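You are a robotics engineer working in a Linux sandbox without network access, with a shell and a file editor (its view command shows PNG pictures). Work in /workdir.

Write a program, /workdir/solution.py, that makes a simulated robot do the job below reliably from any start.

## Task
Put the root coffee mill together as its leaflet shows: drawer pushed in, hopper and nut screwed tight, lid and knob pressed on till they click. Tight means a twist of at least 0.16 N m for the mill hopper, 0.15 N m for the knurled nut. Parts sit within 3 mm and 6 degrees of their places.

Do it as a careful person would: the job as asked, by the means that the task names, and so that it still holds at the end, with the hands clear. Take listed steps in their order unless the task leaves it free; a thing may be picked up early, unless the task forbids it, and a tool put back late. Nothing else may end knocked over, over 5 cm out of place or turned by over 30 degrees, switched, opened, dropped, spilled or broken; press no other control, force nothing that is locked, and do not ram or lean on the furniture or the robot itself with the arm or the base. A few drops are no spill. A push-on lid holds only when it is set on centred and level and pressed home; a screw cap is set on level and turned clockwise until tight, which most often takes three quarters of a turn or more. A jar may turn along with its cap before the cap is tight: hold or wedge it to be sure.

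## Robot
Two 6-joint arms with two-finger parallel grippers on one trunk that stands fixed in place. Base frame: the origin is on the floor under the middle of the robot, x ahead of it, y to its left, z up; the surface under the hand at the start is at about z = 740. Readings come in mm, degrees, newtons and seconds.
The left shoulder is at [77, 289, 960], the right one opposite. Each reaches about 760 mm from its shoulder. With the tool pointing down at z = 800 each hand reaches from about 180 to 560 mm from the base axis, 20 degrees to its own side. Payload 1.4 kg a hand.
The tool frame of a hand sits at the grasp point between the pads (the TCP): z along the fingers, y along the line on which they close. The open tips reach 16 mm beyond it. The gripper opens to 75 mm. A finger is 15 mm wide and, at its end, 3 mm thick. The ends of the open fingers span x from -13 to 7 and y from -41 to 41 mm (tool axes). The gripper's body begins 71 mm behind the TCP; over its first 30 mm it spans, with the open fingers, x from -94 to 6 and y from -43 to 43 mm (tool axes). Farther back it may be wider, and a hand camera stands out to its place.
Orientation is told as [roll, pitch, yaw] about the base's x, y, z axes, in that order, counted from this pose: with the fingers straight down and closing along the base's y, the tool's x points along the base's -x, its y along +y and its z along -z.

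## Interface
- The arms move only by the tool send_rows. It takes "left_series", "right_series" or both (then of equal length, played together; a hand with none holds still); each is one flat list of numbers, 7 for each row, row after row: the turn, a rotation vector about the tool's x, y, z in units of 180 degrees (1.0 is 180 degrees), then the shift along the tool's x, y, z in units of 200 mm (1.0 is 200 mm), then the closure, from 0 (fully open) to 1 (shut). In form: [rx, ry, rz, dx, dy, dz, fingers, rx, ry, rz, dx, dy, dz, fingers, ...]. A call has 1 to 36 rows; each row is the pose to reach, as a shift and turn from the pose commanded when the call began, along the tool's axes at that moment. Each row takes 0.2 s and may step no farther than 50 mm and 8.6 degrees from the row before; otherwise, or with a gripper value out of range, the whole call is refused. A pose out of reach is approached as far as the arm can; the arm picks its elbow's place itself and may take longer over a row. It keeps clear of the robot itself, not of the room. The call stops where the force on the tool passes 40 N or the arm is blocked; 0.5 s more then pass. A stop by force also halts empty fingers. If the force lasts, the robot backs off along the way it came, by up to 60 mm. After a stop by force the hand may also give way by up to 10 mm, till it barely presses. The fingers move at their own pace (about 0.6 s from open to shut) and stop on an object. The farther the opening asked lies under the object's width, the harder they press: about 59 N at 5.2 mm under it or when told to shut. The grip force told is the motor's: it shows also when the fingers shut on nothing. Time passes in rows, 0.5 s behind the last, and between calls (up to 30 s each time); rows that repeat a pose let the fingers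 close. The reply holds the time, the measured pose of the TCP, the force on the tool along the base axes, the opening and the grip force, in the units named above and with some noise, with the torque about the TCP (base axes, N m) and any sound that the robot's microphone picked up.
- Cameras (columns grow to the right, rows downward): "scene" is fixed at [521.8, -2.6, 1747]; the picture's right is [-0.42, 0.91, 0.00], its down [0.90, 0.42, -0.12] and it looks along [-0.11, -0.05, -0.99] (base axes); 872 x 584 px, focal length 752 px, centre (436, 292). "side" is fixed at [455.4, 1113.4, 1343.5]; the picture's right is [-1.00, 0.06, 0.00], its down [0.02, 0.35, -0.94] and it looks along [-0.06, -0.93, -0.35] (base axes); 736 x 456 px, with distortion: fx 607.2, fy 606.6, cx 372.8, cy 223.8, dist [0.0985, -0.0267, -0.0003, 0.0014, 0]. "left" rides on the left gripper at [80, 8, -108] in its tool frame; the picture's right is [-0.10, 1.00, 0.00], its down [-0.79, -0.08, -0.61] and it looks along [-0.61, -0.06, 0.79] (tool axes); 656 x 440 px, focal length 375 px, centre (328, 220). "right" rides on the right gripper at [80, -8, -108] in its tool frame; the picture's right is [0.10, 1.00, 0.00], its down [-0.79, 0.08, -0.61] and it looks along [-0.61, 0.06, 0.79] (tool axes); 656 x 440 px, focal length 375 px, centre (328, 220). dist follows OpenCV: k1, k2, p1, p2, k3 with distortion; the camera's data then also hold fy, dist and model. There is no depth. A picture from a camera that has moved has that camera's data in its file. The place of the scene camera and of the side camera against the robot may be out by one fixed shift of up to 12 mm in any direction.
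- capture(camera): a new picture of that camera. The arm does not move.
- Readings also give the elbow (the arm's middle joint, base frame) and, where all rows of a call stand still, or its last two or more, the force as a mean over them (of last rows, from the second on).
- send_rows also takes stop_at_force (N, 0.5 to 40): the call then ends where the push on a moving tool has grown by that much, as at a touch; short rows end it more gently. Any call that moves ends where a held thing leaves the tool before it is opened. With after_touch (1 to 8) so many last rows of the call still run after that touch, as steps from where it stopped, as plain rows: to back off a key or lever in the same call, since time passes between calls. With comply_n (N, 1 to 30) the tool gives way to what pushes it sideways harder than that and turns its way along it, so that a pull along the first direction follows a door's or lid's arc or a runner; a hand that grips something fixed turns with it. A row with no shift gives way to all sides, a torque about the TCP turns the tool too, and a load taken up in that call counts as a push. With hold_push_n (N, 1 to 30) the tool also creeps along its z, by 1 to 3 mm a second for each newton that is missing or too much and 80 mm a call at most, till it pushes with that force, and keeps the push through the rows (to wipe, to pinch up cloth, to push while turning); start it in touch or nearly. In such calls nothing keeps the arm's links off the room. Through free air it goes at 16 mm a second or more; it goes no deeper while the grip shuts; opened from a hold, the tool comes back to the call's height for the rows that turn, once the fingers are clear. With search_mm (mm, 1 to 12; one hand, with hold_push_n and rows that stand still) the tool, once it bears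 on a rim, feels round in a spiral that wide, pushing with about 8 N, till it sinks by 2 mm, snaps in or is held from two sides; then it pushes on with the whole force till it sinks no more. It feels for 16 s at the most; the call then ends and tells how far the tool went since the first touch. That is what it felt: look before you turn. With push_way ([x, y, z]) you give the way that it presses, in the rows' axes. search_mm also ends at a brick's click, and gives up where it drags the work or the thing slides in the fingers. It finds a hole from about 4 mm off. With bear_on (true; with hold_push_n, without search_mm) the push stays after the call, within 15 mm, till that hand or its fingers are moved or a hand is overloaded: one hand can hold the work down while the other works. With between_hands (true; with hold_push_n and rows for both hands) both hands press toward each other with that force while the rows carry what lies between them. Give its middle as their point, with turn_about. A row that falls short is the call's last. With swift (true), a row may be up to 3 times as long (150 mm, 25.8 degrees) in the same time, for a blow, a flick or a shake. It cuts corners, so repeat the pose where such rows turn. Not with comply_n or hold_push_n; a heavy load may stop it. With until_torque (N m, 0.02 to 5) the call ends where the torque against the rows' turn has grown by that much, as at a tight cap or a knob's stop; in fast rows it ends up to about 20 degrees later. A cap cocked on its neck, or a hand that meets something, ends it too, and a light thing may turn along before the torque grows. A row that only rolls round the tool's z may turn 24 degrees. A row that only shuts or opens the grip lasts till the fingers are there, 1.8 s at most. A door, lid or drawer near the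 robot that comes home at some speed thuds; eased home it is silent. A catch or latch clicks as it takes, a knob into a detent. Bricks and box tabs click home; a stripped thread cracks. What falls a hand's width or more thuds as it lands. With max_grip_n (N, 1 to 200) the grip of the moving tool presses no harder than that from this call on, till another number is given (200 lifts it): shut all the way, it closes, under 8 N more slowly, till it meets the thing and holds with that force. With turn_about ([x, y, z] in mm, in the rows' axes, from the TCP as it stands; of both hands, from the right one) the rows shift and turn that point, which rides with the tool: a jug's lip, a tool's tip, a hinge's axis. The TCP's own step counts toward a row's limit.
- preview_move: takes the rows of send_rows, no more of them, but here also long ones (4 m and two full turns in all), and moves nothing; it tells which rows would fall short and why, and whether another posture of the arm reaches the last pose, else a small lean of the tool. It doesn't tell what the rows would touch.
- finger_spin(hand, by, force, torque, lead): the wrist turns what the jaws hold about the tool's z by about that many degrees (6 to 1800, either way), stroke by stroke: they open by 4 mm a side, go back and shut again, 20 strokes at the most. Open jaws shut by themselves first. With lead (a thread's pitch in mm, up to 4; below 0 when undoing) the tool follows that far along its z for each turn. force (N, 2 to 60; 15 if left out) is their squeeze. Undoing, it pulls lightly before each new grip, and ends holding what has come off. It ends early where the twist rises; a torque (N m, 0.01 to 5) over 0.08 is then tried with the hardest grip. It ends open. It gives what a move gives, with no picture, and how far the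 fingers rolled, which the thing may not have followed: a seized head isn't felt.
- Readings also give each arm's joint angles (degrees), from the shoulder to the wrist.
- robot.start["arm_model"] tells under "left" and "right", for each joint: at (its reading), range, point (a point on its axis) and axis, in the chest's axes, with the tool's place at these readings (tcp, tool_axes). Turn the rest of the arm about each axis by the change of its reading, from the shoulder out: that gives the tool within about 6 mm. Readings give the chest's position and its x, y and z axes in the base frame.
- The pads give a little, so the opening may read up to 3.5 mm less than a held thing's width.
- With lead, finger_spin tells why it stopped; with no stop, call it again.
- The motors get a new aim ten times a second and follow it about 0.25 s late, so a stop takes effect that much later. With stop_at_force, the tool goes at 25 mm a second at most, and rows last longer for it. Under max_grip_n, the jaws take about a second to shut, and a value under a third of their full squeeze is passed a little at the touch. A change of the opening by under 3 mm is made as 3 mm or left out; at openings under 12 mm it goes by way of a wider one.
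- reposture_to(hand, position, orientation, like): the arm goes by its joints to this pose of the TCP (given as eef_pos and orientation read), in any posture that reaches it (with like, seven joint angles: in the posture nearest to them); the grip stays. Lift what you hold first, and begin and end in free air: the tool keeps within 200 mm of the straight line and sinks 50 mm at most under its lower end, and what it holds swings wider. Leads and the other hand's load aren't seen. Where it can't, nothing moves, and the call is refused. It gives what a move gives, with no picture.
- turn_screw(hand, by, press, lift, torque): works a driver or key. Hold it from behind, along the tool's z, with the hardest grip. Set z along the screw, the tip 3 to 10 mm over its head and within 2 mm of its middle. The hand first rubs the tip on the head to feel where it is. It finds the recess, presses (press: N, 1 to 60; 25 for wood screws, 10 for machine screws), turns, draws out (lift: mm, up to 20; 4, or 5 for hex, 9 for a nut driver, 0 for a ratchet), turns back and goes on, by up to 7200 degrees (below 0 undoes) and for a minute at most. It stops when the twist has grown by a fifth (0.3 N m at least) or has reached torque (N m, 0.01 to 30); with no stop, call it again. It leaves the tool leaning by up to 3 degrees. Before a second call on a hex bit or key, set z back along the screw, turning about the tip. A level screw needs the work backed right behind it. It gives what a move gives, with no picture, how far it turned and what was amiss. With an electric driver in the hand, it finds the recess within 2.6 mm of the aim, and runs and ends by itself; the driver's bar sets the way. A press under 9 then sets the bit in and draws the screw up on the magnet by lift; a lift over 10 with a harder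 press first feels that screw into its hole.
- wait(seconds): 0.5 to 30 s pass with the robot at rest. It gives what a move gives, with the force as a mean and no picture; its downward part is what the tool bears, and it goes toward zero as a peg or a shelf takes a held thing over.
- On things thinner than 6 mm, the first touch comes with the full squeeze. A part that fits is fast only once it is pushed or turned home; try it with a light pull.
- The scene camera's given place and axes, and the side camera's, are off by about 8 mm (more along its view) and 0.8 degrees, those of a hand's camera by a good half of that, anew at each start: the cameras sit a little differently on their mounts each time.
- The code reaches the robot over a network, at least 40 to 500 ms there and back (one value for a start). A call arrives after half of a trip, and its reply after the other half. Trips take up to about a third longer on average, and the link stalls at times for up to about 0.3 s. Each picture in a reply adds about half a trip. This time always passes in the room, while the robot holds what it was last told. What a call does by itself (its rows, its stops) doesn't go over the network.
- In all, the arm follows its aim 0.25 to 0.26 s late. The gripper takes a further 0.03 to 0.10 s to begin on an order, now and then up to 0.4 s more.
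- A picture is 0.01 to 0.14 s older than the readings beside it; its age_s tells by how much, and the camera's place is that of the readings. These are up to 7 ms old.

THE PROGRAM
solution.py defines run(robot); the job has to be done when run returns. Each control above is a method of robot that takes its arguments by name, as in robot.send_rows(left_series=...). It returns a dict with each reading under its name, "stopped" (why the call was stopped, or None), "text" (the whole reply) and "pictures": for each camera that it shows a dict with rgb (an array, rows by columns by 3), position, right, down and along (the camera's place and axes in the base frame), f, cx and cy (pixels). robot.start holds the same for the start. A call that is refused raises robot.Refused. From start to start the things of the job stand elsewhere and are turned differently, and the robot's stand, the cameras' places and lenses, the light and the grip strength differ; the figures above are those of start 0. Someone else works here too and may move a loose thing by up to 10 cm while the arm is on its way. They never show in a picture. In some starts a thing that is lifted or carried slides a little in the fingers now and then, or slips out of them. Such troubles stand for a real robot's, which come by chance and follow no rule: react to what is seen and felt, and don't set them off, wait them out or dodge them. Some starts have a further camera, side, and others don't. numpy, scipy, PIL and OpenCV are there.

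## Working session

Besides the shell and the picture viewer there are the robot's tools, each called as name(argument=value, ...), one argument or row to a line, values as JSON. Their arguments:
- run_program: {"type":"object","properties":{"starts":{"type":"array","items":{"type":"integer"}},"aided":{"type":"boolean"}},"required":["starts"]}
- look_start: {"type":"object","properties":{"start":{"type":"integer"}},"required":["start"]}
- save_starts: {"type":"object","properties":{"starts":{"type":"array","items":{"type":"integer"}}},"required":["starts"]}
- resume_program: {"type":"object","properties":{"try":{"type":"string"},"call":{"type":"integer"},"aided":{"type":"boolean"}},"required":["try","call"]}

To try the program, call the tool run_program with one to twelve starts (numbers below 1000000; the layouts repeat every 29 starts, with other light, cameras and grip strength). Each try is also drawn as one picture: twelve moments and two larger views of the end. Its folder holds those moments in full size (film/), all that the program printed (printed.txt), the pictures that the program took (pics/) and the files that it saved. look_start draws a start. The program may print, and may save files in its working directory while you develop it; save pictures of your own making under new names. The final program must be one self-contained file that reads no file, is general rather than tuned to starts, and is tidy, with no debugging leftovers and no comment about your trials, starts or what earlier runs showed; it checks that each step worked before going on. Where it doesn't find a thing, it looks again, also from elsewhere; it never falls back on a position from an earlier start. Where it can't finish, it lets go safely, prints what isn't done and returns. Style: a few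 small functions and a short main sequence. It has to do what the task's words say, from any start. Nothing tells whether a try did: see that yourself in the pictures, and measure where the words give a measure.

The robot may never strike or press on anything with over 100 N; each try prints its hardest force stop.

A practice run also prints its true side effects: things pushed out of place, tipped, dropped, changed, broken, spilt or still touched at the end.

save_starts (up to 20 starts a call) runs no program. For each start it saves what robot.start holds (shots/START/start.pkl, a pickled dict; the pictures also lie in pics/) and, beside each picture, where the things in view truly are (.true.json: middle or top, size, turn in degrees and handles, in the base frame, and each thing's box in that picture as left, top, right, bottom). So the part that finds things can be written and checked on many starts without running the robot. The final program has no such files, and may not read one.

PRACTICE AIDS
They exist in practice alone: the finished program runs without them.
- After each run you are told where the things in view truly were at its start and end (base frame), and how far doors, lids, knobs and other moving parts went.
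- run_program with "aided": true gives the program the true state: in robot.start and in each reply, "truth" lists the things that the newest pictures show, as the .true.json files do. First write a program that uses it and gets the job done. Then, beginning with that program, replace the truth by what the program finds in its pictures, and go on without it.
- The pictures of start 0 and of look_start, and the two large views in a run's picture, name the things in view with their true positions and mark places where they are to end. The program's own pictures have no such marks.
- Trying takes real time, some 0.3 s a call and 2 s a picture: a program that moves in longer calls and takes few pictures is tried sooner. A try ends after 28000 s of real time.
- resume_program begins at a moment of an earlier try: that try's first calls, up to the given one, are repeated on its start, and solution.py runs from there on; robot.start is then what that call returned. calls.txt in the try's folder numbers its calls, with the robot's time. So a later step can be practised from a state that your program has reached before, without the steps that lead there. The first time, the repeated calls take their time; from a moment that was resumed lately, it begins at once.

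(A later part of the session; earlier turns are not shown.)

```bash
cd /workdir && cat src/3_vision.py src/5_bench.py src/7_hands.py
```

```text
# ---------------------------------------------------------------- pictures

# log red/blue, log green/blue and log brightness against the table's paint, and their spread
COLOURS = {'table': ((0, 0, -0.1), (0.07, 0.05, 0.4)), 'dark': ((0.1, 0.03, -1.2), (0.25, 0.15, 0.4)),
           'iron': ((0.24, 0.08, -0.4), (0.08, 0.05, 0.35)), 'steel': ((0.26, 0.1, 0.5), (0.13, 0.07, 0.35)),
           'wood': ((0.64, 0.29, -0.2), (0.16, 0.09, 0.5)), 'red': ((0.95, 0.1, -0.5), (0.3, 0.09, 0.6)),
           'gold': ((1.15, 0.76, -0.1), (0.35, 0.22, 0.6))}


class View:
    """A picture with its camera's pose; blind marks the pixels that the hand itself covers."""

    def __init__(self, picture, pose=None):
        self.rgb = np.asarray(picture['rgb'], np.float32)
        self.focal, self.centre = picture['f'], np.array([picture['cx'], picture['cy']]) - 0.5
        self.pose = pose
        if pose is None:
            self.pose = shift(*picture['position'])
            self.pose[:3, :3] = np.array([picture['right'], picture['down'], picture['along']]).T
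        self.blind = np.zeros(self.rgb.shape[:2], np.uint8)
        self._slopes, self._colours = {}, None

    def pixels(self, points):
        local = apply(inv(self.pose), points)
        return local[..., :2] / np.maximum(local[..., 2:], 10) * self.focal + self.centre

    def on_level(self, pixels, z):
        rays = np.c_[(pixels - self.centre) / self.focal, np.ones(len(pixels))] @ self.pose[:3, :3].T
        return self.pose[:3, 3] + rays * (z - self.pose[2, 3]) / rays[:, 2:]

    def sample(self, image, pixels, outside=0):
        maps = pixels.astype(np.float32).reshape(len(pixels), -1, 2)
        return cv2.remap(image, maps, None, cv2.INTER_LINEAR, borderValue=outside)

    def sees(self, points):
        return self.sample(self.blind, self.pixels(points), outside=1)[:, 0] == 0

    def contrast(self, pixels, normals, blur=0.7):
        """Slope of the colours across an edge: all of it, and its excess over the slope along the edge."""
        if blur not in self._slopes:
            smooth = cv2.GaussianBlur(np.sqrt(self.rgb + 8), (0, 0), blur)
            self._slopes[blur] = [cv2.Scharr(smooth, -1, i, 1 - i) * blur / 22 for i in (1, 0)]
        gx, gy = (self.sample(slope, pixels) for slope in self._slopes[blur])
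        nx, ny = normals.T.astype(np.float32)[:, :, None, None]
        across, along = norm(gx * nx + gy * ny, axis=2), norm(gx * ny - gy * nx, axis=2)
        return across, np.maximum(across - along, 0)

    def colours(self):
        """For each colour, how likely each pixel shows it."""
        if self._colours is None:
            log = np.log(cv2.GaussianBlur(self.rgb, (0, 0), 0.8) + 6)
            tone = np.dstack([log[..., 0] - log[..., 2], log[..., 1] - log[..., 2], log.mean(2)])
            lit = tone[tone[..., 2] > np.percentile(tone[..., 2], 20)][::7]
            paint = np.percentile(lit, 6, axis=0)
            for _ in range(4):
                paint = np.median(lit[abs(lit[:, 0] - paint[0]) < 0.07], axis=0)
            odds = {name: np.exp(-0.5 * (((tone - paint - mean) / spread) ** 2).sum(2)).astype(np.float32)
                    for name, (mean, spread) in COLOURS.items()}
            total = sum(odds.values()) + 0.005
            self._colours = {name: odd / total for name, odd in odds.items()}
        return self._colours


class HandView(View):
    """A picture of a hand camera. What lies between the pads is hidden only by the fronts of the fingers."""

    def __init__(self, picture, mount, gap):
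        super().__init__(picture, mount)
        self.mount, self.gap, self.fronts = mount, gap, self.blind.copy()
        for points in [*fingers(gap), RAIL]:
            fill(self.blind, self.pixels(points), 1)
            fill(self.fronts, self.pixels(points[points[:, 0] > 0]), 1)
        self.blind, self.fronts = (cv2.dilate(mask, np.ones((size, size), np.uint8))
                                   for mask, size in ((self.blind, 7), (self.fronts, 5)))

    def sees(self, points):
        between = abs(apply(self.mount @ inv(self.pose), points)[:, 1]) < self.gap / 2
        return super().sees(points) | between & (self.sample(self.fronts, self.pixels(points), outside=1)[:, 0] == 0)


def fill(image, pixels, value):
    hull = cv2.convexHull(np.round(np.clip(pixels, -2000, 3000) * 16).astype(np.int32))
    cv2.fillConvexPoly(image, hull, value, shift=4)


def paint(view, shape, pose, image, corner=(0, 0)):
    """Draws a shape into an image as numbers of colours, counted from 1."""
    names = list(COLOURS)
    for solid in shape:
        fill(image, view.pixels(apply(pose, solid.corners())) - corner, 1 + names.index(solid.colour))
        if 'h' in getattr(solid, 'rims', '') and solid.colour != 'red':
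            hole = circle(solid.hole * 0.85, solid.z[1])[:, :3]
            fill(image, view.pixels(apply(pose, hole)) - corner, 1 + names.index('dark'))


def likeness(view, shape, pose, slack):
    """How well the colours of a shape on the table match near this pose: (score, better pose)."""
    scale = view.focal / norm(pose[:3, 3] - view.pose[:3, 3])
    pixels = view.pixels(apply(pose, corners_of(shape)))
    rim, slack = int(7 * scale) + 1, int(slack * scale) + 1
    low, high = np.floor(pixels.min(0)).astype(int) - rim, np.ceil(pixels.max(0)).astype(int) + rim
    if (high - low).max() > 700:
        return 0.0, pose
    drawn = np.zeros((high - low)[::-1], np.uint8)
    paint(view, shape, pose, drawn, low)
    around = cv2.distanceTransform((drawn == 0).astype(np.uint8), cv2.DIST_L2, 3)
    window = np.dstack(np.meshgrid(*(np.arange(a - slack, b + slack) for a, b in zip(low, high))))
    known = 1 - view.sample(view.blind, window, outside=1).astype(np.float32)
    colours = view.colours()

    def share(image, region):
        image = known * view.sample(image, window) + 0.4 * (1 - known)
        return cv2.matchTemplate(image, region.astype(np.float32), cv2.TM_CCORR) / region.sum()

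    regions = {name: drawn == 1 + i for i, name in enumerate(COLOURS) if (drawn == 1 + i).any()}
    weights = {name: np.sqrt(region.sum()) for name, region in regions.items()}
    images = {**colours, 'dark': colours['dark'] + 0.6 * (colours['table'] + colours['iron']),
              'iron': colours['iron'] + 0.5 * colours['dark']}
    inside = sum(weights[name] * share(images[name], region) for name, region in regions.items())
    main = max(weights, key=weights.get)
    outside = share(colours['table'] + 0.5 * (1 - colours['table'] - colours[main]), (around > 1) & (around < rim))
    _, score, _, best = cv2.minMaxLoc(inside / sum(weights.values()) * outside)
    middle = apply(pose, [(0, 0, shape[-1].z[1] / 2)])
    moved = view.on_level(view.pixels(middle) + best - slack, middle[0, 2]) - middle
    return score, shift(*moved[0]) @ pose


def search(view, shape, near, radius, period, claimed=0):
    """Poses of a shape on the table by its colours, best first. period: its symmetry in yaw, 0 if round."""
    corners = corners_of(shape)
    size, middle = np.sort(np.ptp(corners[:, :2], axis=0)), (corners.min(0) + corners.max(0)) / 2
    steps = np.arange(-radius, radius + 1, 2.0)
    grid = np.dstack([*np.meshgrid(near[0] + steps, near[1] + steps), np.full((len(steps),) * 2, TABLE + middle[2])])
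    colours, pixels = view.colours(), view.pixels(grid)
    wanted = view.sample(colours[shape[0].colour] * ((view.blind | claimed) == 0), pixels)
    table = view.sample(colours['table'], pixels)
    response = cv2.GaussianBlur(wanted, (0, 0), size[0] / 7) * cv2.GaussianBlur(table, (0, 0), size[1] / 3)
    peaks = (response == cv2.dilate(response, np.ones((11, 11)))) & (response > 0.02)
    found = []
    for x, y, _ in grid[peaks][np.argsort(-response[peaks])[:14]]:
        starts = [upright(x, y, yaw=yaw) @ shift(-middle[0]) for yaw in range(0, period or 1, 15)]
        found.append(max((likeness(view, shape, pose, size[1] / 3 + 4) for pose in starts), key=lambda f: f[0]))
    found = sorted(found, key=lambda f: -f[0])[:4]
    for step in (7, 3):
        turns = [spin('z', yaw) for yaw in ((-step, 0, step) if period else (0,))]
        found = [max((likeness(view, shape, pose @ turn, 6) for turn in turns), key=lambda f: f[0])
                 for _, pose in found]
    return sorted(found, key=lambda f: -f[0])


@dataclass
class Fit:
    pose: np.ndarray
    certainty: np.ndarray    # information matrix of a small move in the thing's own axes
    support: float           # share of its visible edge points that the picture confirms
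    count: int               # number of visible edge points


def edges_in_view(view, shape, pose, others):
    eye = view.pose[:3, 3]
    edges = shape if isinstance(shape, np.ndarray) else outline(shape, apply(inv(pose), [eye])[0])
    points = apply(pose, edges[:, :3])
    solids = [] if isinstance(shape, np.ndarray) else [(shape, pose)]
    return edges[view.sees(points) & ~hidden(points, eye, solids + list(others))]


def project_edges(view, edges, pose):
    """Pixels and normals of edge points, and how the pixels follow a small move of the thing."""
    pixels = view.pixels(apply(pose, edges[:, :3]))
    along = view.pixels(apply(pose, edges[:, :3] + 0.1 * edges[:, 3:])) - pixels
    normals = along[:, ::-1] * (1, -1) / (norm(along, axis=1, keepdims=True) + 1e-9)
    moved = [view.pixels(apply(pose @ from_vector(0.01 * step), edges[:, :3])) for step in np.eye(6)]
    return pixels, normals, np.stack([(m - pixels) / 0.01 for m in moved], -1)


def nearest_edges(view, pixels, normals, width):
    """Distance to the likeliest edge along each normal, and its weight."""
    offsets = np.arange(-width - 1, width + 1.1, 0.5)
    slope, strength = view.contrast(pixels[:, None] + normals[:, None] * offsets[:, None], normals)
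    peak = (slope[:, 1:-1] >= slope[:, :-2]) & (slope[:, 1:-1] > slope[:, 2:])
    strength = strength[:, 1:-1] * peak
    best = (strength / (strength + 0.25) * np.exp(-0.5 * (offsets[1:-1] / (0.6 * width)) ** 2)).argmax(1)
    rows = np.arange(len(best))
    left, top, right = (slope[rows, best + i] for i in range(3))
    distance = offsets[best + 1] + 0.25 * np.clip((right - left) / np.maximum(2 * top - left - right, 1e-6), -1, 1)
    strength = strength[rows, best] ** 2
    return distance, strength / (strength + 0.015) / (1 + (distance / max(0.6, width / 4)) ** 2) ** 1.5


def confirmed(view, shape, pose, others):
    """How much more of a shape's outline lies on edges of the picture than by chance."""
    edges = edges_in_view(view, shape, pose, others)
    if len(edges) < 12:
        return 0.0
    pixels, normals, _ = project_edges(view, edges, pose)
    return (nearest_edges(view, pixels, normals, 4)[1] - 0.15).sum()


def rough_fit(view, edges, pose, doubt):
    """Random search within the doubt for the move that lays most edge points on edges."""
    random = np.random.default_rng(0)
    pixels, normals, follow = project_edges(view, edges[::len(edges) // 160 + 1], pose)
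    mean, cover = np.zeros(6), doubt
    for blur in (3, 3, 1.5, 1.5, 1.5, 0.7):
        moves = np.vstack([mean, random.multivariate_normal(mean, cover, 1200)])
        strength = view.contrast(pixels[:, None] + np.einsum('nik,mk->nmi', follow, moves), normals, blur)[1]
        score = (strength / (strength + 0.2)).mean(0) - 0.003 * (moves @ inv(doubt) * moves).sum(1)
        best = moves[np.argsort(-score)[:30]]
        mean, cover = best[:5].mean(0), np.cov(best.T) + 0.1 * cover
    return pose @ from_vector(best[0])


def spread(*sigmas):
    return np.diag(np.square(sigmas, dtype=float))


def fit(view, shape, guess, doubt, others=()):
    """Lays a shape's edges on the picture; doubt is the covariance of the guess in its own axes."""
    best = Fit(guess, np.zeros((6, 6)), 0.0, 0)
    prior = inv(doubt)
    edges = edges_in_view(view, shape, guess, others)
    for pose in (guess, rough_fit(view, edges, guess, doubt)) if len(edges) > 12 else ():
        for step, width in enumerate((5, 4, 4, 3, 3, 2, 2, 2, 2)):
            if step % 3 == 0:
                edges = edges_in_view(view, shape, pose, others)
            if len(edges) <= 12:
                break
            pixels, normals, follow = project_edges(view, edges, pose)
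            distance, weight = nearest_edges(view, pixels, normals, width)
            rows = np.einsum('ni,nik->nk', normals, follow)
            certainty = rows.T @ (rows * weight[:, None])
            pull = rows.T @ (weight * distance) + prior @ to_vector(inv(pose) @ guess)
            pose = pose @ from_vector(np.linalg.solve(certainty + prior, pull))
        else:
            best = max(best, Fit(pose, certainty, weight.mean(), len(edges)), key=lambda f: f.support)
    return best


# ---------------------------------------------------------------- what is where

PERIOD = {'drawer': 360, 'spindle': 90, 'crank': 360}
MILL_FROM_ABOVE = BODY[:1] + LUGS + BODY[1:]
SPINDLE_IN_BLOCK = BLOCK + [Round('steel', (30, 105), (5, 4))]
SURE = 0.45


def find_leaflet(view, mill):
    """The big bright sheet that leans back behind the mill."""
    light = cv2.GaussianBlur(np.log(view.rgb.mean(2) + 6), (0, 0), 1)
    bright = (light > np.median(light[view.colours()['table'] > 0.8]) + 0.35).astype(np.float32)
    bright = cv2.GaussianBlur(bright, (0, 0), 3) - 0.4
    sheet = np.array([(0, y, z) for y in range(-200, 201, 25) for z in range(10, 320, 30)])
    border = np.array([(0, y, -14) for y in range(-200, 201, 10)]
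                      + [(0, y, z) for y in (-224, 224) for z in range(10, 320, 15)])
    best = mill @ shift(-200)
    for step, count in ((20, 12), (5, 3)):
        offsets = step * np.arange(-count, count + 1)
        x, y, yaw = (grid.ravel() for grid in np.meshgrid(offsets, offsets, step * np.arange(-4, 5) / 4))
        poses = best @ shift(x, y) @ spin('z', yaw)
        inside, outside = (view.sample(bright, view.pixels(apply(poses @ LEAFLET_LEAN, points))).mean(1)
                           for points in (sheet, border))
        best = poses[np.argmax(inside - 0.5 * outside)]
    return best @ LEAFLET_LEAN


class Bench:
    """Poses of the mill, of its parts and of what stands around them."""

    def __init__(self, view):
        score, mill = search(view, MILL_FROM_ABOVE, (480, 0), 560, 180)[0]
        if score < 0.3:
            raise Trouble('the mill was not found')
        self.mill = mill if mill[:2, 0] @ mill[:2, 3] < 0 else mill @ spin('z', 180)
        self.leaflet = find_leaflet(view, self.mill)
        self.loose, self.fitted, self.block, self.guard, self.overview = {}, {}, None, None, view

    def things(self, without=()):
        """(shape, pose) of everything that is known, by name."""
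        things = {name: (SHAPES[name], pose) for name, pose in {**self.loose, **self.fitted}.items()}
        things.update(mill=(BODY + LUGS, self.mill), leaflet=(LEAFLET, self.leaflet), shelf=(SHELF, np.eye(4)))
        if self.block is not None:
            things['block'] = BLOCK, self.block
        if self.guard is not None:
            things['guard'] = SHUT_HAND, self.guard.pose
        return {name: thing for name, thing in things.items() if name not in without}

    def assembly(self, names):
        """The mill with these fitted parts as one shape."""
        return BODY + [Placed(SHAPES[name], inv(self.mill) @ self.fitted[name]) for name in names]

    def about_axis(self, angle):
        """A turn about the spindle."""
        return self.mill @ spin('z', angle) @ inv(self.mill)

    def distances(self, points, without=()):
        """How far points are from each thing, up to 30 mm."""
        flat, result = points.reshape(-1, 3), {}
        for name, (shape, pose) in self.things(without).items():
            corners = apply(pose, corners_of(shape))
            near = np.flatnonzero(flat[:, 2] < corners[:, 2].max() + 30)
            near = near[((flat[near] > corners.min(0) - 30) & (flat[near] < corners.max(0) + 30)).all(1)]
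            local, distance = apply(inv(pose), flat[near]), np.full(len(flat), 30.0)
            distance[near] = np.min([distance[near]] + [solid.distance(local) for solid in shape], 0)
            result[name] = distance.reshape(points.shape[:-1])
        return result

    def room(self, poses, hand, without=()):
        """Spare room between the hand at these TCP poses and each thing."""
        points, needed = hand
        points = apply(poses, points)
        distances = {**self.distances(points, without), 'table': np.where(needed > 1, points[..., 2] - TABLE, 30)}
        return {name: (distance - needed).min(-1) for name, distance in distances.items()}

    def bare_spots(self):
        """Places on the table around the mill, each with the radius that is bare there."""
        steps = np.arange(-400, 401, 4.0)
        grid = np.dstack([*np.meshgrid(self.mill[0, 3] + steps, self.mill[1, 3] + steps), np.full((201, 201), TABLE)])
        table = self.overview.sample(self.overview.colours()['table'], self.overview.pixels(grid))
        bare = cv2.morphologyEx((table > 0.4).astype(np.uint8), cv2.MORPH_CLOSE, np.ones((3, 3)))
        radius = 4 * cv2.distanceTransform(np.pad(bare, 1), cv2.DIST_L2, 3)[1:-1, 1:-1]
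        return grid[::6, ::6].reshape(-1, 3), radius[::6, ::6].ravel()

    def survey(self, view, names):
        """Looks for these loose parts; the likeliest finds claim their pixels first."""
        claimed = np.zeros_like(view.blind)
        for name, (shape, pose) in self.things([*names, 'shelf', 'leaflet']).items():
            if name != 'block' or 'spindle' not in names:
                paint(view, shape, pose, claimed)
        shapes = {name: SPINDLE_IN_BLOCK if name == 'spindle' else SHAPES[name] for name in names}
        finds = [(score, name, pose) for name, shape in shapes.items()
                 for score, pose in search(view, shape, self.mill[:2, 3], 440, PERIOD.get(name, 0), claimed)]
        found = {}
        for score, name, pose in sorted(finds, key=lambda find: -find[0]):
            drawn = np.zeros_like(claimed)
            paint(view, shapes[name], pose, drawn)
            if score > SURE and name not in found and (claimed[drawn > 0] > 0).mean() < 0.4:
                found[name] = score
                claimed |= drawn
                self.put(name, pose)
        return found

    def put(self, name, pose):
        self.loose[name] = pose
        if name == 'spindle':
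            self.block, self.loose[name] = pose, pose @ shift(z=2)


# ---------------------------------------------------------------- taking and carrying

PARK = {'left': np.array([75.0, -10, 95, 80, 0, 0]), 'right': np.array([-75.0, -10, 95, 80, 0, 0])}
FIXED = spread(0.05, 0.05, 0.05, 0.05, 0.05, 0.05)
FIRM_GRIP, SLID_GRIP = spread(1, 0.5, 1, 0.4, 1.3, 0.4), spread(3, 0.7, 3, 1, 5, 1.5)
ON_MILL = {'drawer': spread(4, 0.5, 0.5, 0.1, 0.1, 0.5), 'crank': spread(0.4, 0.4, 2, 1, 3, 3),
           'spindle': spread(0.5, 0.5, 3, 1, 1, 3), 'knob': spread(1, 3, 3, 1, 1, 0.01)}


def on_table(name, place, turn):
    """Freedom of a part that stands on the table."""
    return spread(place, place, 0.2, 0.1, 0.1, turn if name in PERIOD else 0.01)


class Hands:
    """Both arms at the bench; one works while the other is parked."""

    def __init__(self, robot):
        self.robot, self.arms = robot, [Arm(robot, side) for side in SHOULDER]
        for arm in self.arms:
            arm.calibrate_camera()
            arm.follow([raised(arm, arm.pose, [1070 - arm.pose[2, 3]])[0], PARK[arm.side]], speed=40)
        self.held = self.carry = self.gripped = self.in_hand = self.origin = None
        self.bench = Bench(self.overview())
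        self.planner = Planner(self.bench, self.arms)
        self.bench.survey(self.bench.overview, list(SHAPES))
        for arm in self.arms:
            self.align(arm)

    def overview(self):
        return View(self.robot.capture(camera='scene')['pictures']['scene'])

    def survey(self):
        """Finds the loose parts anew with the scene camera."""
        self.withdraw()
        self.bench.overview = self.overview()
        self.bench.survey(self.bench.overview, [name for name in SHAPES if name not in self.bench.fitted])

    def travel(self, goal):
        load = apply(self.in_hand, corners_of(SHAPES[self.held])) if self.held else np.zeros((0, 3))
        self.arm.follow(self.planner.route(self.arm, goal, load))

    def park(self):
        if abs(self.arm.q - PARK[self.arm.side]).max() > 8:
            self.travel(self.arm.pose_at(PARK[self.arm.side]))

    def use(self, arm):
        if arm is not self.arm and self.arm is not self.bench.guard:
            self.park()
        self.arm = arm

    def withdraw(self):
        """Parks the working arm, then the one that stands guard."""
        if self.bench.guard:
            self.use(self.bench.guard)
            self.bench.guard = None
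        self.park()

    def align(self, arm):
        """Lets an arm learn its errors from views of the mill."""
        bench = self.bench
        self.use(arm)
        for distance in (300, 200):
            self.travel(self.planner.viewpoint(arm, bench.mill[:3, 3] + (0, 0, 60), distance, ['mill']))
            view = arm.look()
            guess = search(view, MILL_FROM_ABOVE, bench.mill[:2, 3], 90, 180)[0][1]
            guess = guess @ spin('z', -90 * round(yaw_of(inv(bench.mill) @ guess) / 90))
            if not self.see_mill(view, guess):
                raise Trouble(f'the {arm.side} camera does not see the mill')

    def in_view(self, without):
        """What may hide things from the camera."""
        held = [(SHAPES[self.held], self.arm.pose @ self.in_hand)] if self.held else []
        return held + list(self.bench.things([*without, 'shelf', 'leaflet']).values())

    def see_mill(self, view, guess=None, unsure=()):
        """Corrects the arm's errors by the mill and those of its parts whose place is sure."""
        bench = self.bench
        sure = [name for name in bench.fitted if name not in (*unsure, 'crank', 'knob')]
        return self.arm.observe(view, bench.assembly(sure), bench.mill, FIXED, self.in_view(['mill', *sure]), guess) is not None

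    def see_fitted(self, name, view=None):
        """Measures a part on the mill and gives its pose in the mill's frame; None if it is not seen there."""
        arm, bench = self.arm, self.bench
        if view is None:
            view = arm.look()
            self.see_mill(view, unsure=[name])
        shape, pose, others = SHAPES[name], bench.fitted[name], self.in_view([name])
        if name == 'crank':
            turned = [bench.about_axis(turn) @ pose @ spin('y', dip) for turn in range(0, 360, 4) for dip in (0, 7)]
            pose = max(turned, key=lambda option: confirmed(view, shape, option, others))
        pose = arm.observe(view, shape, pose, ON_MILL.get(name, spread(0.6, 0.6, 3, 1, 1, 0.01)), others)
        if pose is None:
            return None
        bench.fitted[name] = pose
        return inv(bench.mill) @ pose

    def see_part(self, name, radius):
        """Measures where a loose part stands, seeking it first within the radius."""
        arm, bench, view = self.arm, self.bench, self.arm.look()
        self.see_mill(view)
        shape, pose = SHAPES[name], bench.loose[name]
        if name == 'spindle':
            shape, pose = BLOCK + [Placed(shape, shift(z=2))], bench.block
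        if radius:
            found = search(view, SPINDLE_IN_BLOCK if name == 'spindle' else shape, pose[:2, 3], radius, PERIOD.get(name, 0))
            if not found or found[0][0] < 0.3:
                raise Trouble(f'the {name} is not where it was')
            turn = wrap(yaw_of(found[0][1]) - yaw_of(pose), PERIOD[name]) if name in PERIOD else 0
            pose = upright(*found[0][1][:2, 3], yaw=yaw_of(pose) + turn)
        others = self.in_view([name, 'block'])
        if not radius and len(edges_in_view(view, shape, pose, others)) < 40:
            return
        pose = arm.observe(view, shape, pose, on_table(name, 3, 3), others)
        if pose is None:
            raise Trouble(f'the {name} is not where it was')
        bench.put(name, upright(*pose[:2, 3], yaw=yaw_of(pose)))

    def fit_held(self, view, in_hand, slack):
        """Fits the held part; slack is how it may have moved, in tool axes."""
        follow = to_vector(inv(in_hand) @ np.array([from_vector(step) for step in np.eye(6)]) @ in_hand).T
        follow[5] *= self.held in PERIOD
        doubt = follow @ slack @ follow.T + FIXED
        return fit(view, SHAPES[self.held], self.arm.pose @ in_hand, doubt, self.in_view([])[1:])

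    def see_held(self, view):
        """Measures how the part sits in the fingers, where it may have slid or tipped."""
        found, slid = (self.fit_held(view, self.gripped, slack) for slack in (FIRM_GRIP, SLID_GRIP))
        if max(found.support, slid.support) < 0.45:
            drops = np.arange(3, corners_of(SHAPES[self.held])[:, 2].max() - self.carry.hold.tip, 6)
            guesses = [shift(z=10) @ spin('y', tip) @ shift(z=-10) @ self.gripped @ shift(z=-drop)
                       for drop in drops for tip in (-10, 0, 10)]
            slid = max([slid] + [self.fit_held(view, guess, SLID_GRIP) for guess in guesses], key=lambda f: f.support)
        if slid.support > max(found.support + 0.06, 0.36):
            found, self.gripped = slid, inv(self.arm.pose) @ slid.pose
        if found.support < 0.3:
            raise Trouble(f'the {self.held} has shifted in the fingers')
        self.in_hand = inv(self.arm.pose) @ found.pose

    def inspect(self, name):
        """Looks at a loose part from near; tells how far it is from where it was thought to be."""
        place = self.bench.loose[name][:3, 3]
        self.travel(self.planner.viewpoint(self.arm, place + (0, 0, 12), 190, [name]))
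        self.see_part(name, 40)
        return norm(self.bench.loose[name][:3, 3] - place)

    def grip(self, name, hold, force=200):
        self.arm.set_gap(0, max_grip_n=force)
        if abs(self.arm.gap - hold.width + 1.5) > 3.5:
            raise Trouble(f'the fingers missed the {name}')

    def take(self, carry):
        arm, bench, name = self.arm, self.bench, carry.name
        arm.set_gap(carry.hold.opening)
        above = corners_of(SHAPES[name])[:, 2].max() - carry.hold.tip + 10
        self.travel(shift(z=np.clip(above, 20, 30)) @ bench.loose[name] @ carry.tool)
        self.see_part(name, 0)
        grip = bench.loose[name] @ carry.tool
        arm.move(grip)
        self.see_part(name, 0)
        arm.settle(bench.loose[name] @ carry.tool, (1.5, 1.5, 1.5), tries=4)
        self.in_hand = self.gripped = inv(arm.pose) @ bench.loose[name]
        self.grip(name, carry.hold)
        self.held, self.carry = name, carry
        self.origin = bench.loose.pop(name)
        for _ in range(3):
            missing = self.origin[2, 3] + 25 - (arm.pose @ self.in_hand)[2, 3]
            if missing > 7:
                arm.move(shift(z=missing) @ arm.pose)
                self.see_held(arm.look())

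    def carry_to(self, goal):
        self.travel(goal @ inv(self.in_hand))

    def locate(self):
        """Measures the held part against the mill and gives its pose in the mill's frame."""
        view = self.arm.look()
        self.see_mill(view)
        self.see_held(view)
        return inv(self.bench.mill) @ self.arm.pose @ self.in_hand

    def line_up(self, goal, within):
        """Brings the held part to a pose at the mill, by sight."""
        for _ in range(5):
            self.locate()
            if self.arm.is_at(goal, self.in_hand, within):
                break
            self.arm.move(goal, self.in_hand)

    def release(self):
        """Opens the fingers and tells where the part was left."""
        pose = self.arm.pose @ self.in_hand
        self.arm.relax()
        self.arm.set_gap(self.carry.hold.opening)
        self.held = None
        return pose

    def put_down(self, goal):
        name, arm = self.held, self.arm
        self.carry_to(shift(z=20) @ goal)
        arm.move(shift(z=-2) @ goal, self.in_hand, free=False)
        pose = self.release()
        self.bench.put(name, upright(*pose[:2, 3], yaw=yaw_of(pose)))
        arm.move(shift(z=25) @ arm.pose)

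    def recover(self):
        """Puts back what is still held, withdraws and looks anew."""
        arm = self.arm
        if self.held and arm.gap > 2:
            arm.move(shift(z=30) @ arm.pose)
            if self.held == 'spindle':
                return
            self.put_down(self.origin)
        else:
            self.held = None
            arm.set_gap(min(arm.gap + 14, 75))
            arm.move(shift(z=30) @ arm.pose)
        self.survey()
```

```bash
cd /workdir && cat src/6_plan.py dev/log.py dev/build.sh dev/ov.py
```

```text
# ---------------------------------------------------------------- choosing grips and ways

HEADINGS = tuple(range(0, 360, 15))
# Leans of the hand as (pitch about its closing line, tilt of that line).
LEANS = np.array([(pitch, 0) for pitch in np.arange(-30, 61, 7.5)])
TIGHT_LEANS = np.array([(pitch, tilt) for pitch in np.arange(-35, 63, 2.5) for tilt in (-12, 0, 12)])


@dataclass(frozen=True)
class Hold:
    """Where the finger tips take a part: height over its base, width there, place along its x, usable headings."""
    tip: float
    width: float
    x: float = 0.0
    headings: tuple = HEADINGS
    fits: bool = True    # whether the part can be fitted with this hold, or only moved

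    @property
    def opening(self):
        return min(self.width + 14, 75)

    def tool(self, lean, heading):
        """TCP pose in the part's frame, the fingers leaning toward the heading."""
        pitch, tilt = np.moveaxis(lean, -1, 0)
        tip = self.tip + self.opening / 2 * abs(np.sin(np.radians(tilt)))
        corner = np.where(pitch < -10, -8.5, 6), 0, np.where(pitch < -10, 13.5, 16)
        ahead = np.where(pitch < -10, -3, 5 - pitch / 9)
        return (shift(self.x, 0, tip) @ spin('z', heading) @ spin('x', tilt) @ shift(-ahead) @ spin('y', -pitch)
                @ DOWN @ inv(shift(*corner)))


HOLDS = {'drawer': [Hold(10, 58, 28.7, (0, 180)), Hold(25.5, 6, 28.7, (90, 270)), Hold(18, 4, -47, (90, 270), False),
                    Hold(16, 50, -33, (0, 180), False)],
         'spindle': [Hold(55, 12)], 'burr': [Hold(7, 38)], 'hopper': [Hold(22, 58), Hold(35, 58, fits=False)],
         'lid': [Hold(10.5, 26)], 'spacer': [Hold(1.5, 22)], 'nut': [Hold(3.5, 25)], 'knob': [Hold(11, 24)],
         'crank': [Hold(1, 20, 0, (0, 180)), Hold(9.5, 6, 65.5, (90, 270), False)]}
# Where each part is let go in the mill's frame, and from how far it comes in.
SEATS = {'drawer': (shift(48, 0, 13), (60, 0, 0)), 'spindle': (shift(z=64.2), (0, 0, 34)),
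         'burr': (shift(z=82), (0, 0, 95)), 'hopper': (shift(z=80), (0, 0, 97)), 'lid': (shift(z=125), (0, 0, 53)),
         'spacer': (shift(z=142.7), (0, 0, 35)), 'crank': (upright(0, 0, 153, 90), (0, 0, 25)),
         'nut': (shift(z=161), (0, 0, 18)), 'knob': (shift(0, PIN, 160), (0, 0, 28))}
CAPS, FIRST_STROKE = ('hopper', 'nut'), 45
FINGERTIP = shift(-8, 0, 13)
IN_THE_WAY, DETOUR = 8.0, 2.5


@dataclass
class Carry:
    """One way to take a part and put it down; blockers are the loose parts that are in its way."""
    cost: float = np.inf
    name: str = ''
    arm: Arm = None
    hold: Hold = None
    lean: np.ndarray = None
    heading: float = 0.0
    goal: np.ndarray = None
    blockers: list = field(default_factory=list)

    @property
    def tool(self):
        return self.hold.tool(self.lean, self.heading)


@dataclass
class Stroke:
    """One way to turn a cap: the TCP pose in the cap's frame where a stroke begins, and its angle."""
    cost: float
    arm: Arm
    tool: np.ndarray
    angle: float


def cheapest(options):
    return min(options, key=lambda option: option.cost, default=Carry())


def raised(arm, pose, heights):
    """Joint angles with a pose lifted by these heights, drawn in where the arm is too short."""
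    outward = pose[:2, 3] - SHOULDER[arm.side][:2]
    pull = -np.outer(outward / norm(outward), np.arange(0, 300, 3))
    q = arm.joints_for(shift(*pull, np.array(heights)[:, None]) @ pose)
    elbow = np.clip(arm.joints_for(pose)[2] - 0.1, JOINT_LOW[2], 30)
    return np.clip(q[np.arange(len(q)), (q[..., 2] >= elbow).argmax(1)], JOINT_LOW, JOINT_HIGH)


class Planner:
    """Rates grips and ways by the arms' reach and the room around the hand."""

    def __init__(self, bench, arms):
        self.bench, self.arms = bench, arms

    def rate_poses(self, tools, gap, way, without):
        """Cost of TCP poses and of a straight way from them, and their blockers, for each arm."""
        poses = np.array([shift(*share * np.array(way)) @ tools for share in (0, 0.5, 1)])
        costs, blockers = [], []
        for arm in self.arms:
            q = arm.joints_for(poses)
            reach = room_to_limits(q).min(0)
            cost = (q[0, ..., 4] / 70) ** 2 + (q[0, ..., 5] / 110) ** 2 + 4 * np.maximum(1 - reach / 28, 0) ** 2
            cost[reach < 3] = np.inf
            blockers.append({})
            for thing, found in self.bench.room(poses[:, reach >= 3], hand_points(gap, arm.mount), without).items():
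                room = np.full(cost.shape, 30.0)
                room[reach >= 3] = found.min(0)
                cramped = 2 * np.maximum(1 - room / 8, 0) ** 2
                if thing in self.bench.loose and thing != 'spindle':
                    blockers[-1][thing] = room < 0
                    cost += np.where(room < 0, IN_THE_WAY, cramped)
                else:
                    cost += np.where(room < -3, np.inf, cramped * (thing not in self.bench.fitted or room < 0))
            costs.append(cost)
        return np.array(costs), blockers

    def rate(self, name, hold, leans, pose, way):
        """Ratings for holding a part at a pose, by arm, lean and heading."""
        tools = pose @ hold.tool(leans[:, None], np.array(hold.headings))
        costs, blockers = self.rate_poses(tools, hold.opening, way, [name])
        return costs + (abs(leans) @ (1 / 30, 1 / 5) + (leans[:, 0] < 0))[:, None], blockers

    def rate_on_table(self, name, hold, leans, pose):
        return self.rate(name, hold, leans, pose, (0, 0, 22 if name == 'spindle' else 3))

    def seat(self, name):
        return self.bench.mill @ SEATS[name][0]

    def rate_at_seat(self, name):
        """Ratings at the seat for the holds that can fit the part; a steep hand sees the seat best."""
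        goal, way = self.seat(name), self.bench.mill[:3, :3] @ SEATS[name][1]
        ratings = {hold: self.rate(name, hold, LEANS, goal, way) for hold in HOLDS[name] if hold.fits}
        turns = range(FIRST_STROKE // 15 + 1 if name in CAPS else 1)
        return {hold: (np.mean([np.roll(cost, turn, -1) for turn in turns], 0) + abs(LEANS[:, :1]) / 30, blockers)
                for hold, (cost, blockers) in ratings.items()}

    def join(self, name, hold, leans, taking, putting, goal):
        """The cheapest carry; a part may arrive turned by any of its symmetries."""
        turn = np.subtract.outer(hold.headings, hold.headings)
        cost = taking[0][..., :, None] + putting[0][..., None, :] + np.where(turn % PERIOD.get(name, 15), np.inf, 0)
        arm, lean, take, put = np.unravel_index(cost.argmin(), cost.shape)
        blockers = [thing for found, heading in ((taking[1][arm], take), (putting[1][arm], put))
                    for thing in found if found[thing][lean, heading]]
        return Carry(cost.min(), name, self.arms[arm], hold, leans[lean], hold.headings[take],
                     goal @ spin('z', -turn[take, put]), blockers)

    def direct(self, name, pose, seating):
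        takings = {hold: self.rate_on_table(name, hold, LEANS, pose) for hold in seating}
        return cheapest(self.join(name, hold, LEANS, takings[hold], seating[hold], self.seat(name)) for hold in seating)

    def free_spots(self, name, keep_free):
        """Poses on bare table for a part, the handiest first."""
        bench, corners = self.bench, corners_of(SHAPES[name])
        middle = (corners[:, 0].min() + corners[:, 0].max()) / 2
        size = norm(corners[:, :2] - (middle, 0), axis=1).max()
        spots, bare = bench.bare_spots()
        room = np.min(list(bench.distances(spots[:, None] + circle(size, 5, count=8)[:, :3], [name]).values()), (0, 2))
        free = norm(spots[:, None, :2] - keep_free[:, :2], axis=2).min(1, initial=1e3)
        spots = spots[(bare > size + 10) & (room > 18) & (free > size + 15)]
        reach = np.min([norm(spots[:, :2] - SHOULDER[arm.side][:2], axis=1) for arm in self.arms], 0)
        order = np.argsort(abs(reach - 380) + 0.5 * norm(spots - bench.loose[name][:3, 3], axis=1))
        yaws = np.arange(0, 360, 30) if name in PERIOD else np.zeros(1)
        return [upright(*spot, yaw=yaws) @ shift(-middle) for spot in spots[order[::len(order) // 50 + 1]]]

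    def aside(self, name, seating, keep_free):
        """The best carry to a bare spot, counting the later way from there to the seat."""
        takings = []
        for hold in HOLDS[name]:
            cost = self.rate_on_table(name, hold, TIGHT_LEANS, self.bench.loose[name])[0].min((0, 2))
            leans = TIGHT_LEANS[[i for i in np.argsort(cost)[:12] if cost[i] < np.inf]]
            if len(leans):
                takings.append((hold, leans, self.rate_on_table(name, hold, leans, self.bench.loose[name])))
        best = Carry()
        for count, poses in enumerate(self.free_spots(name, keep_free) if takings else ()):
            for pose in poses:
                later = min(self.direct(name, pose, seating).cost, 30) + DETOUR
                for hold, leans, taking in takings if later < best.cost else ():
                    carry = self.join(name, hold, leans, taking, self.rate_on_table(name, hold, leans, pose), pose)
                    carry.cost += later
                    best = cheapest([best, carry])
            if count > 10 and best.cost < count:
                break
        return best

    def next_carry(self, name):
        """What to move next so that a part gets to its seat: the part itself, or what is in its way."""
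        bench, keep_free = self.bench, np.zeros((0, 3))
        seating = self.rate_at_seat(name)
        carry = self.direct(name, bench.loose[name], seating)
        if name == 'drawer':
            keep_free = apply(bench.mill, [(x, y, 12) for x in range(55, 170, 10) for y in range(-30, 31, 10)])
            carry.blockers += [thing for thing, room in bench.distances(keep_free, [name, 'spindle']).items()
                               if thing in bench.loose and room.min() < 8]
        if name != 'spindle' and carry.cost > min(cost.min() for cost, _ in seating.values()) + 4:
            carry = cheapest([carry, self.aside(name, seating, keep_free)])
        waiting = [name]
        while carry.cost < np.inf and set(carry.blockers) - set(waiting):
            hand = hand_points(carry.hold.opening, carry.arm.mount)[0]
            points = np.vstack([apply(pose @ carry.tool, hand) for pose in (bench.loose[carry.name], carry.goal)])
            keep_free = np.vstack([keep_free, points[points[:, 2] < TABLE + 60]])
            waiting.append(min(set(carry.blockers) - set(waiting)))
            carry = self.aside(waiting[-1], self.rate_at_seat(waiting[-1]), keep_free)
        if carry.cost == np.inf:
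            raise Trouble(f'there is no way to take the {waiting[-1]}')
        return carry

    def drawer_push(self):
        """The arm and the TCP pose with which open fingertips touch the shut drawer beside its knob."""
        mill = self.bench.mill
        tools = np.array([mill @ upright(50.5, 0, 30, 180 + turn) @ spin('y', -pitch) @ DOWN @ inv(FINGERTIP)
                          for pitch in (35, 45, 52, 60) for turn in (0, -15, 15)])
        cost = self.rate_poses(tools, 30, 40 * mill[:3, 0], ['drawer'])[0] + np.tile((0, 3, 3), 4)
        if cost.min() == np.inf:
            raise Trouble('there is no way to push the drawer')
        arm, tool = np.unravel_index(cost.argmin(), cost.shape)
        return self.arms[arm], tools[tool]

    def rate_turning(self, name):
        """TCP poses in a cap's frame by lean and heading, and their cost for each arm."""
        hold, leans = HOLDS[name][0], LEANS[LEANS[:, 0] >= 0]
        return hold.tool(leans[:, None], np.array(HEADINGS)), self.rate(name, hold, leans, self.seat(name), (0, 0, 20))[0]

    def widest_stroke(self, tools, cost):
        steps = np.arange(2, 9)
        along = np.array([np.roll(cost, step, -1) for step in range(steps[-1] + 1)])
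        total = np.array([(along[:step + 1].mean(0) + along[:step + 1].max(0)) / 2 + 30 / step for step in steps])
        step, arm, lean, heading = np.unravel_index(total.argmin(), total.shape)
        return Stroke(total.min(), self.arms[arm], tools[lean, heading], 15 * steps[step])

    def stroke(self, name):
        stroke = self.widest_stroke(*self.rate_turning(name))
        if stroke.cost == np.inf:
            raise Trouble(f'there is no way to turn the {name}')
        return stroke

    def crank_stop(self):
        """A stroke for the nut, and a pose in which the other hand's shut fingers stand in the crank's way."""
        bench, (tools, turning) = self.bench, self.rate_turning('nut')
        place, turn, pitch = (grid.ravel() for grid in np.meshgrid(range(0, 360, 12), (-25, 0, 25), (60, 72, 84)))
        places = bench.fitted['crank'][None] @ spin('z', place)
        places[:, :3, :3] = spin('z', yaw_of(places))[:, :3, :3]
        stops = [places @ upright(60, aside, 13, 180 + turn) @ spin('y', -pitch) @ DOWN for aside in (10, -20)]
        costs = self.rate_poses(stops[0], 0, (0, 0, 30), ['crank'])[0] + abs(turn) / 15
        costs[:, abs(wrap(place + 9)) < 30] = np.inf
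        points = apply(self.seat('nut') @ tools, hand_points(HOLDS['nut'][0].opening, self.arms[0].mount)[0])
        best = Stroke(np.inf, None, None, 0), None
        for other, stop in np.argwhere(costs < 6):
            local = np.vstack([apply(inv(poses[stop]), points.reshape(-1, 3)) for poses in stops])
            room = np.min([solid.distance(local) for solid in SHUT_HAND], 0).reshape(2, *points.shape[:3]).min((0, 3))
            cost = turning + costs[other, stop] + np.where(room < 12, np.inf, 4 * np.maximum(1 - room / 30, 0))
            cost[other] = np.inf
            best = min(best, (self.widest_stroke(tools, cost), stops[0][stop]), key=lambda option: option[0].cost)
        if best[1] is None:
            raise Trouble('there is no way to hold the crank')
        return best

    def route(self, arm, goal, load, without=()):
        """Joint path up, across and down to a pose, as low as leaves room; load are the held part's points."""
        points, needed = hand_points(arm.gap, arm.mount)
        hand = np.vstack([points, load]), np.r_[needed, np.ones(len(load))]
        ends, best = (arm.pose, goal), (-np.inf, None)
        for level in max(end[2, 3] for end in ends) + np.arange(0, 281, 20):
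            up, down = (raised(arm, end, np.linspace(0, level - end[2, 3], 6)) for end in ends)
            path = np.vstack([up[1:-1], np.linspace(up[-1], down[-1], 30), down[-2::-1]])
            poses = arm.pose_at(np.vstack([arm.q, path]))
            room = np.min([*self.bench.room(poses, hand, without).values(),
                           apply(poses, hand[0])[..., 2].min(1) - TABLE - 30], 0)
            gone = np.r_[0, np.cumsum(step_sizes(poses) @ (1, 2))]
            wanted = np.minimum(np.minimum(room[0] + 0.12 * gone, room[-1] + 0.12 * (gone[-1] - gone)), 18)
            best = max(best, ((room - wanted).min(), path), key=lambda option: option[0])
            if best[0] > -2:
                break
        return best[1]

    def viewpoint(self, arm, target, distance, without=()):
        """The steepest pose from which the hand camera has a free view of a point."""
        heading = bearing(target - SHOULDER[arm.side])
        turn, pitch, far = (grid.ravel() for grid in np.meshgrid(range(-60, 61, 15), range(-20, 60, 5), (1, 1.3, 1.6)))
        poses = spin('z', heading + turn) @ spin('y', -pitch) @ DOWN
        aimed = apply(poses @ arm.mount, far[:, None, None] * distance * np.array([0, -0.2, 1]))[:, 0]
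        poses = shift(*(target - aimed).T) @ poses
        room = np.min(list(self.bench.room(poses, hand_points(75, arm.mount)).values()), 0)
        good = (room > 22) & (room_to_limits(arm.joints_for(poses)) > 5) & (poses[:, 2, 3] > TABLE + 70)
        around = target + circle(15, 0, count=8)[:, :3]
        covered = [hidden(around, eye, self.bench.things(without).values()).mean()
                   for eye in (poses[good] @ arm.mount)[:, :3, 3]]
        if not covered:
            raise Trouble(f'the {arm.side} hand cannot look there')
        return poses[good][np.argmin((abs(pitch) / 30 + abs(turn) / 60 + 2 * far)[good] + 8 * np.array(covered))]


import pickle as _pk, time as _time, os as _os, sys as _sys
np.set_printoptions(precision=1, suppress=True, linewidth=170)
_DBG = open('dbg.txt', 'w'); _ROBOT = []; _H = []
def dbg(*a):
    print(f'[{_ROBOT[0].n}]', *a, file=_DBG, flush=True)
class _Log:
    def __init__(s, robot):
        s._r = robot; s.start = robot.start; s.Refused = robot.Refused; s.n = 0; s.t = 0; s.wall = {}; s.t0 = _time.time()
        s._f = open('log.pkl', 'wb'); s._put('start', {}, robot.start); _ROBOT.append(s)
    def _put(s, name, kw, out):
        o = dict(out); s.last = out
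        o['pictures'] = {c: {k: (v if k != 'rgb' else cv2.imencode('.png', np.ascontiguousarray(v[..., ::-1]))[1].tobytes()) for k, v in p.items()} for c, p in out.get('pictures', {}).items()}
        _pk.dump((name, kw, o), s._f); s._f.flush()
    def __getattr__(s, name):
        fn = getattr(s._r, name)
        def call(**kw):
            t0 = _time.time(); out = fn(**kw); s.wall[name] = s.wall.get(name, 0) + _time.time() - t0; s.n += 1; s._put(name, kw, out); s.t = out.get('t', s.t)
            extra = {k: str(v)[:110] for k, v in out.items() if k not in ('text', 't', 'pictures', 'truth') and not k.startswith(('left', 'right', 'chest', 'stopped in')) and v is not None}
            if name != 'capture' and extra: dbg('EVENT', extra)
            return out
        return call
_QUIET = []; _fit = fit; _FITS = open('fits.pkl', 'wb')
def fit(view, shape, guess, doubt, others=()):
    f = _fit(view, shape, guess, doubt, others)
    if _QUIET: _QUIET.append((view, shape, guess, doubt, others, f)); return f
    return _note(view, shape, guess, doubt, others, f)
def _note(view, shape, guess, doubt, others, f):
    name = next((n for n, s in SHAPES.items() if s is shape), 'fingers' if isinstance(shape, np.ndarray) else 'mill' if shape[0] is BODY[0] else 'other')
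    px = [view.pixels(apply(p, e[:, :3])) if len(e) else np.zeros((0, 2)) for p in (guess, f.pose) for e in [edges_in_view(view, shape, p, others)]]
    _pk.dump(dict(n=_ROBOT[0].n, name=name, px=px, support=f.support, count=f.count, view=view.pose, guess=guess, pose=f.pose, doubt=doubt, certainty=f.certainty, others=[([(type(s).__name__, vars(s)) for s in sh if not isinstance(s, Placed)], p) for sh, p in others], placed=[(next(n for n in SHAPES if SHAPES[n] is s.shape), s.pose) for s in shape if isinstance(s, Placed)]), _FITS); _FITS.flush()
    if not _QUIET: dbg(f'  fit {name} s={f.support:.2f} n={f.count} d={difference(f.pose, guess)}')
    return f
_held = Hands.see_held
def _sh(self, view):
    _QUIET.append(0); before = self.gripped
    try: return _held(self, view)
    finally:
        Q = _QUIET[1:]; _QUIET.clear()
        slid = max(Q[1:] or Q, key=lambda q: q[-1].support)
        _note(*(Q[0] if self.gripped is before else slid))
        if self.gripped is not before or slid[-1].support > Q[0][-1].support + 0.03: dbg('  SLID' if self.gripped is not before else '  (wide)', f'{Q[0][-1].support:.2f} {slid[-1].support:.2f}', difference(slid[-1].pose, Q[0][2]))
Hands.see_held = _sh
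def _short(p): return 'None' if p is None else f'{p[:3,3]} {to_vector(inv(spin("z",yaw_of(p)))@p)[3:5]} yaw {yaw_of(p):.1f}'
def _wrap(owner, name, before=None, after=None):
    fn = owner[name] if isinstance(owner, dict) else getattr(owner, name)
    def traced(*a, **k):
        if before: before(*a, **k)
        r = fn(*a, **k)
        if after: after(r, *a, **k)
        return r
    traced.__name__ = name
    owner.__setitem__(name, traced) if isinstance(owner, dict) else setattr(owner, name, traced)
def _say(n): return lambda *a, **k: dbg(f't={_ROBOT[0].t:.0f}', n, *[x for x in a if isinstance(x, (str, int, float))])
for _n in ('take', 'put_down', 'survey', 'recover'): _wrap(Hands, _n, _say(_n))
for _n in ('lower', 'leave', 'check', 'reach'): _wrap(globals(), _n, _say(_n))
_lag = lambda a: a.command - a.droop - a.q
_wrap(Hands, 'locate', after=lambda p, h: dbg('   AT', _short(p), 'gap', h.arm.gap, 'lag', _lag(h.arm)))
_wrap(Hands, 'see_fitted', after=lambda p, h, name, *a, **k: dbg('   SEEN', name, _short(p)))
_wrap(Planner, 'next_carry', after=lambda c, *a: dbg('CARRY', c.name, c.arm.side, c.lean, c.heading, round(c.cost, 1), HOLDS[c.name].index(c.hold), c.goal[:3, 3]))
_wrap(globals(), 'tighten', lambda h, n, s: dbg(f't={_ROBOT[0].t:.0f} tighten', s.arm.side, round(tilt_of(s.tool @ DOWN)), s.angle, round(s.cost, 1)))
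def _tw(r, h, *a):
    a, g = h.arm, h.bench.guard
    if g: g.read(a.reply)
    dbg('   TWIST', r, 'T', 100 * np.array(a.reply[a.side + '_ft_torque']), 'F', a.force, 'lag', _lag(a), 'gap', a.gap, *(('guard', _lag(g)) if g else ()))
_wrap(globals(), 'twist', after=_tw)
_follow = Arm.follow
def _f(self, path, *a, **k):
    q0 = self.q; _follow(self, path, *a, **k)
    dbg('  follow', self.side[0], int(abs(path[-1] - q0).max()), 'miss', spin('z', -self.q[0])[:3, :3] @ difference(self.pose, self.pose_at(path[-1]))[:3], '' if k.get('free', a[1] if len(a) > 1 else True) else 'contact')
Arm.follow = _f
def _pl(r, arm, *a, **k):
    if _sys._getframe(2).f_code.co_name == 'press_on': dbg('   PRESS', _short(inv(_H[0].bench.mill) @ arm.pose @ _H[0].in_hand), 'F', arm.force)
_wrap(Arm, 'play', after=_pl)
Trouble.__init__ = lambda s, *a: dbg('TROUBLE', *a)
_wrap(globals(), 'attempt', lambda h, step, name: (_H.append(h), save(h, f'{[s[0].__name__ + s[1] for s in STEPS].index(step.__name__ + name)}'), dbg(f't={_ROBOT[0].t:.0f} STEP', step.__name__, name)))
_run = run
def run(robot):
    try: return _run(_Log(robot))
    finally: dbg(f't={_ROBOT[0].t:.0f} END cpu', round(_time.process_time()), 'wall', round(_time.time() - _ROBOT[0].t0))
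def save(h, tag):
    b = dict(vars(h.bench)); ov = b.pop('overview'); b['guard'] = None; c = h.carry
    d = dict(arms=[{k: v for k, v in vars(a).items() if k not in ('robot', 'reply')} for a in h.arms], bench=b, ov=(ov.rgb.astype(np.uint8), ov.focal, ov.centre, ov.pose),
             hands={k: v for k, v in vars(h).items() if k not in ('robot', 'arms', 'arm', 'bench', 'planner', 'carry')}, arm=h.arms.index(h.arm), n=_ROBOT[0].n,
             carry=c and dict(vars(c), arm=h.arms.index(c.arm), hold=HOLDS[c.name].index(c.hold)))
    _pk.dump(d, open(f'ck_{tag}.pkl', 'wb'))
def load(robot, folder, tag):
    d = _pk.load(open(f'/workdir/runs/{folder}/ck_{tag}.pkl', 'rb')); h = Hands.__new__(Hands); vars(h).update(d['hands']); h.robot = robot; h.arms = []
    for s in d['arms']:
        a = Arm.__new__(Arm); vars(a).update(s); a.robot = robot; a.reply = robot.start; h.arms.append(a)
    h.bench = Bench.__new__(Bench); vars(h.bench).update(d['bench']); rgb, f, c, pose = d['ov']
    h.bench.overview = View(dict(rgb=rgb, f=f, cx=c[0] + .5, cy=c[1] + .5), pose); h.planner = Planner(h.bench, h.arms); h.arm = h.arms[d['arm']]
    c = d['carry']; h.carry = c and Carry(**dict(c, arm=h.arms[c['arm']], hold=HOLDS[c['name']][c['hold']])); _H.append(h)
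    return h
#!/bin/bash
# usage: build.sh [extra files appended]
cd /workdir; cat src/[1-9]*.py > dev/sol.py; cp dev/sol.py solution.py
for f in "$@"; do cat $f >> solution.py; done
python3 -c "import ast;ast.parse(open('/workdir/solution.py').read())"
"""ov.py RUN n1 n2 .. | all | name : overlays of the fits; -z zoom crops"""
import sys,pickle,glob,cv2,numpy as np; sys.path.insert(0,'/workdir/dev'); import rd
def fits(p):
    f=open(p+'/fits.pkl','rb'); F=[]
    while True:
        try: F.append(pickle.load(f))
        except EOFError: return F
if __name__=='__main__':
    a=sys.argv[1:]; opt={x[1]:x[2:] for x in a if x[0]=='-'}; a=[x for x in a if x[0]!='-']
    p=sorted(glob.glob(f'/workdir/runs/{a[0]}*'))[0]; L=rd.load(p,False); F=fits(p); ims=[]
    ns=[]
    for x in a[1:]:
        if x.isdigit(): ns.append(int(x))
        elif ':' in x: lo,hi=map(int,x.split(':')); ns+=[n for n in range(lo,min(hi+1,len(L))) if L[n][2]['pictures']]
        else: ns+=sorted({f['n'] for f in F if x in('all',f['name'])})
    z=float(opt.get('z') or 1)
    for n in ns:
        im=cv2.imdecode(np.frombuffer(list(L[n][2]['pictures'].values())[0]['rgb'],np.uint8),1); h,w=im.shape[:2]
        cx,cy=map(int,opt['c'].split(',')) if 'c' in opt else (w/2,h/2)
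        W,H=(int(opt['w']),int(opt['w'])) if 'w' in opt else (656,440)
        M=np.array([[z,0,W/2-z*cx],[0,z,H/2-z*cy]]); im=cv2.warpAffine(im,M,(W,H),flags=cv2.INTER_CUBIC); k=0
        for f in F:
            if f['n']==n and f['count'] and 'n' not in opt:
                for px,col in list(zip(f['px'],((255,128,0),(0,255,0) if f['name']=='mill' else (255,0,255))))[0 if 'g' in opt else 1:]:
                    for u in px*z+M[:,2]:
                        if 0<=u[0]<W-1 and 0<=u[1]<H-1: im[int(round(u[1])),int(round(u[0]))]=col
                k+=1; cv2.putText(im,f"{f['name']} {f['support']:.2f}",(3,14+14*k),0,0.45,(0,255,255),1)
        cv2.putText(im,str(n),(3,14),0,0.5,(255,255,255),1); ims.append(im)
    rd.sheet(ims,int(opt.get('k') or min(len(ims),3)),scale=float(opt.get('s') or 1),bgr=True)
```

```bash
cd /workdir && dev/build.sh dev/log.py && OMP_NUM_THREADS=1 python3 -c "import solution" && rm -f dbg.txt fits.pkl; ls
```

```text
dev
pics
runs
shots
solution.py
src
start0
```

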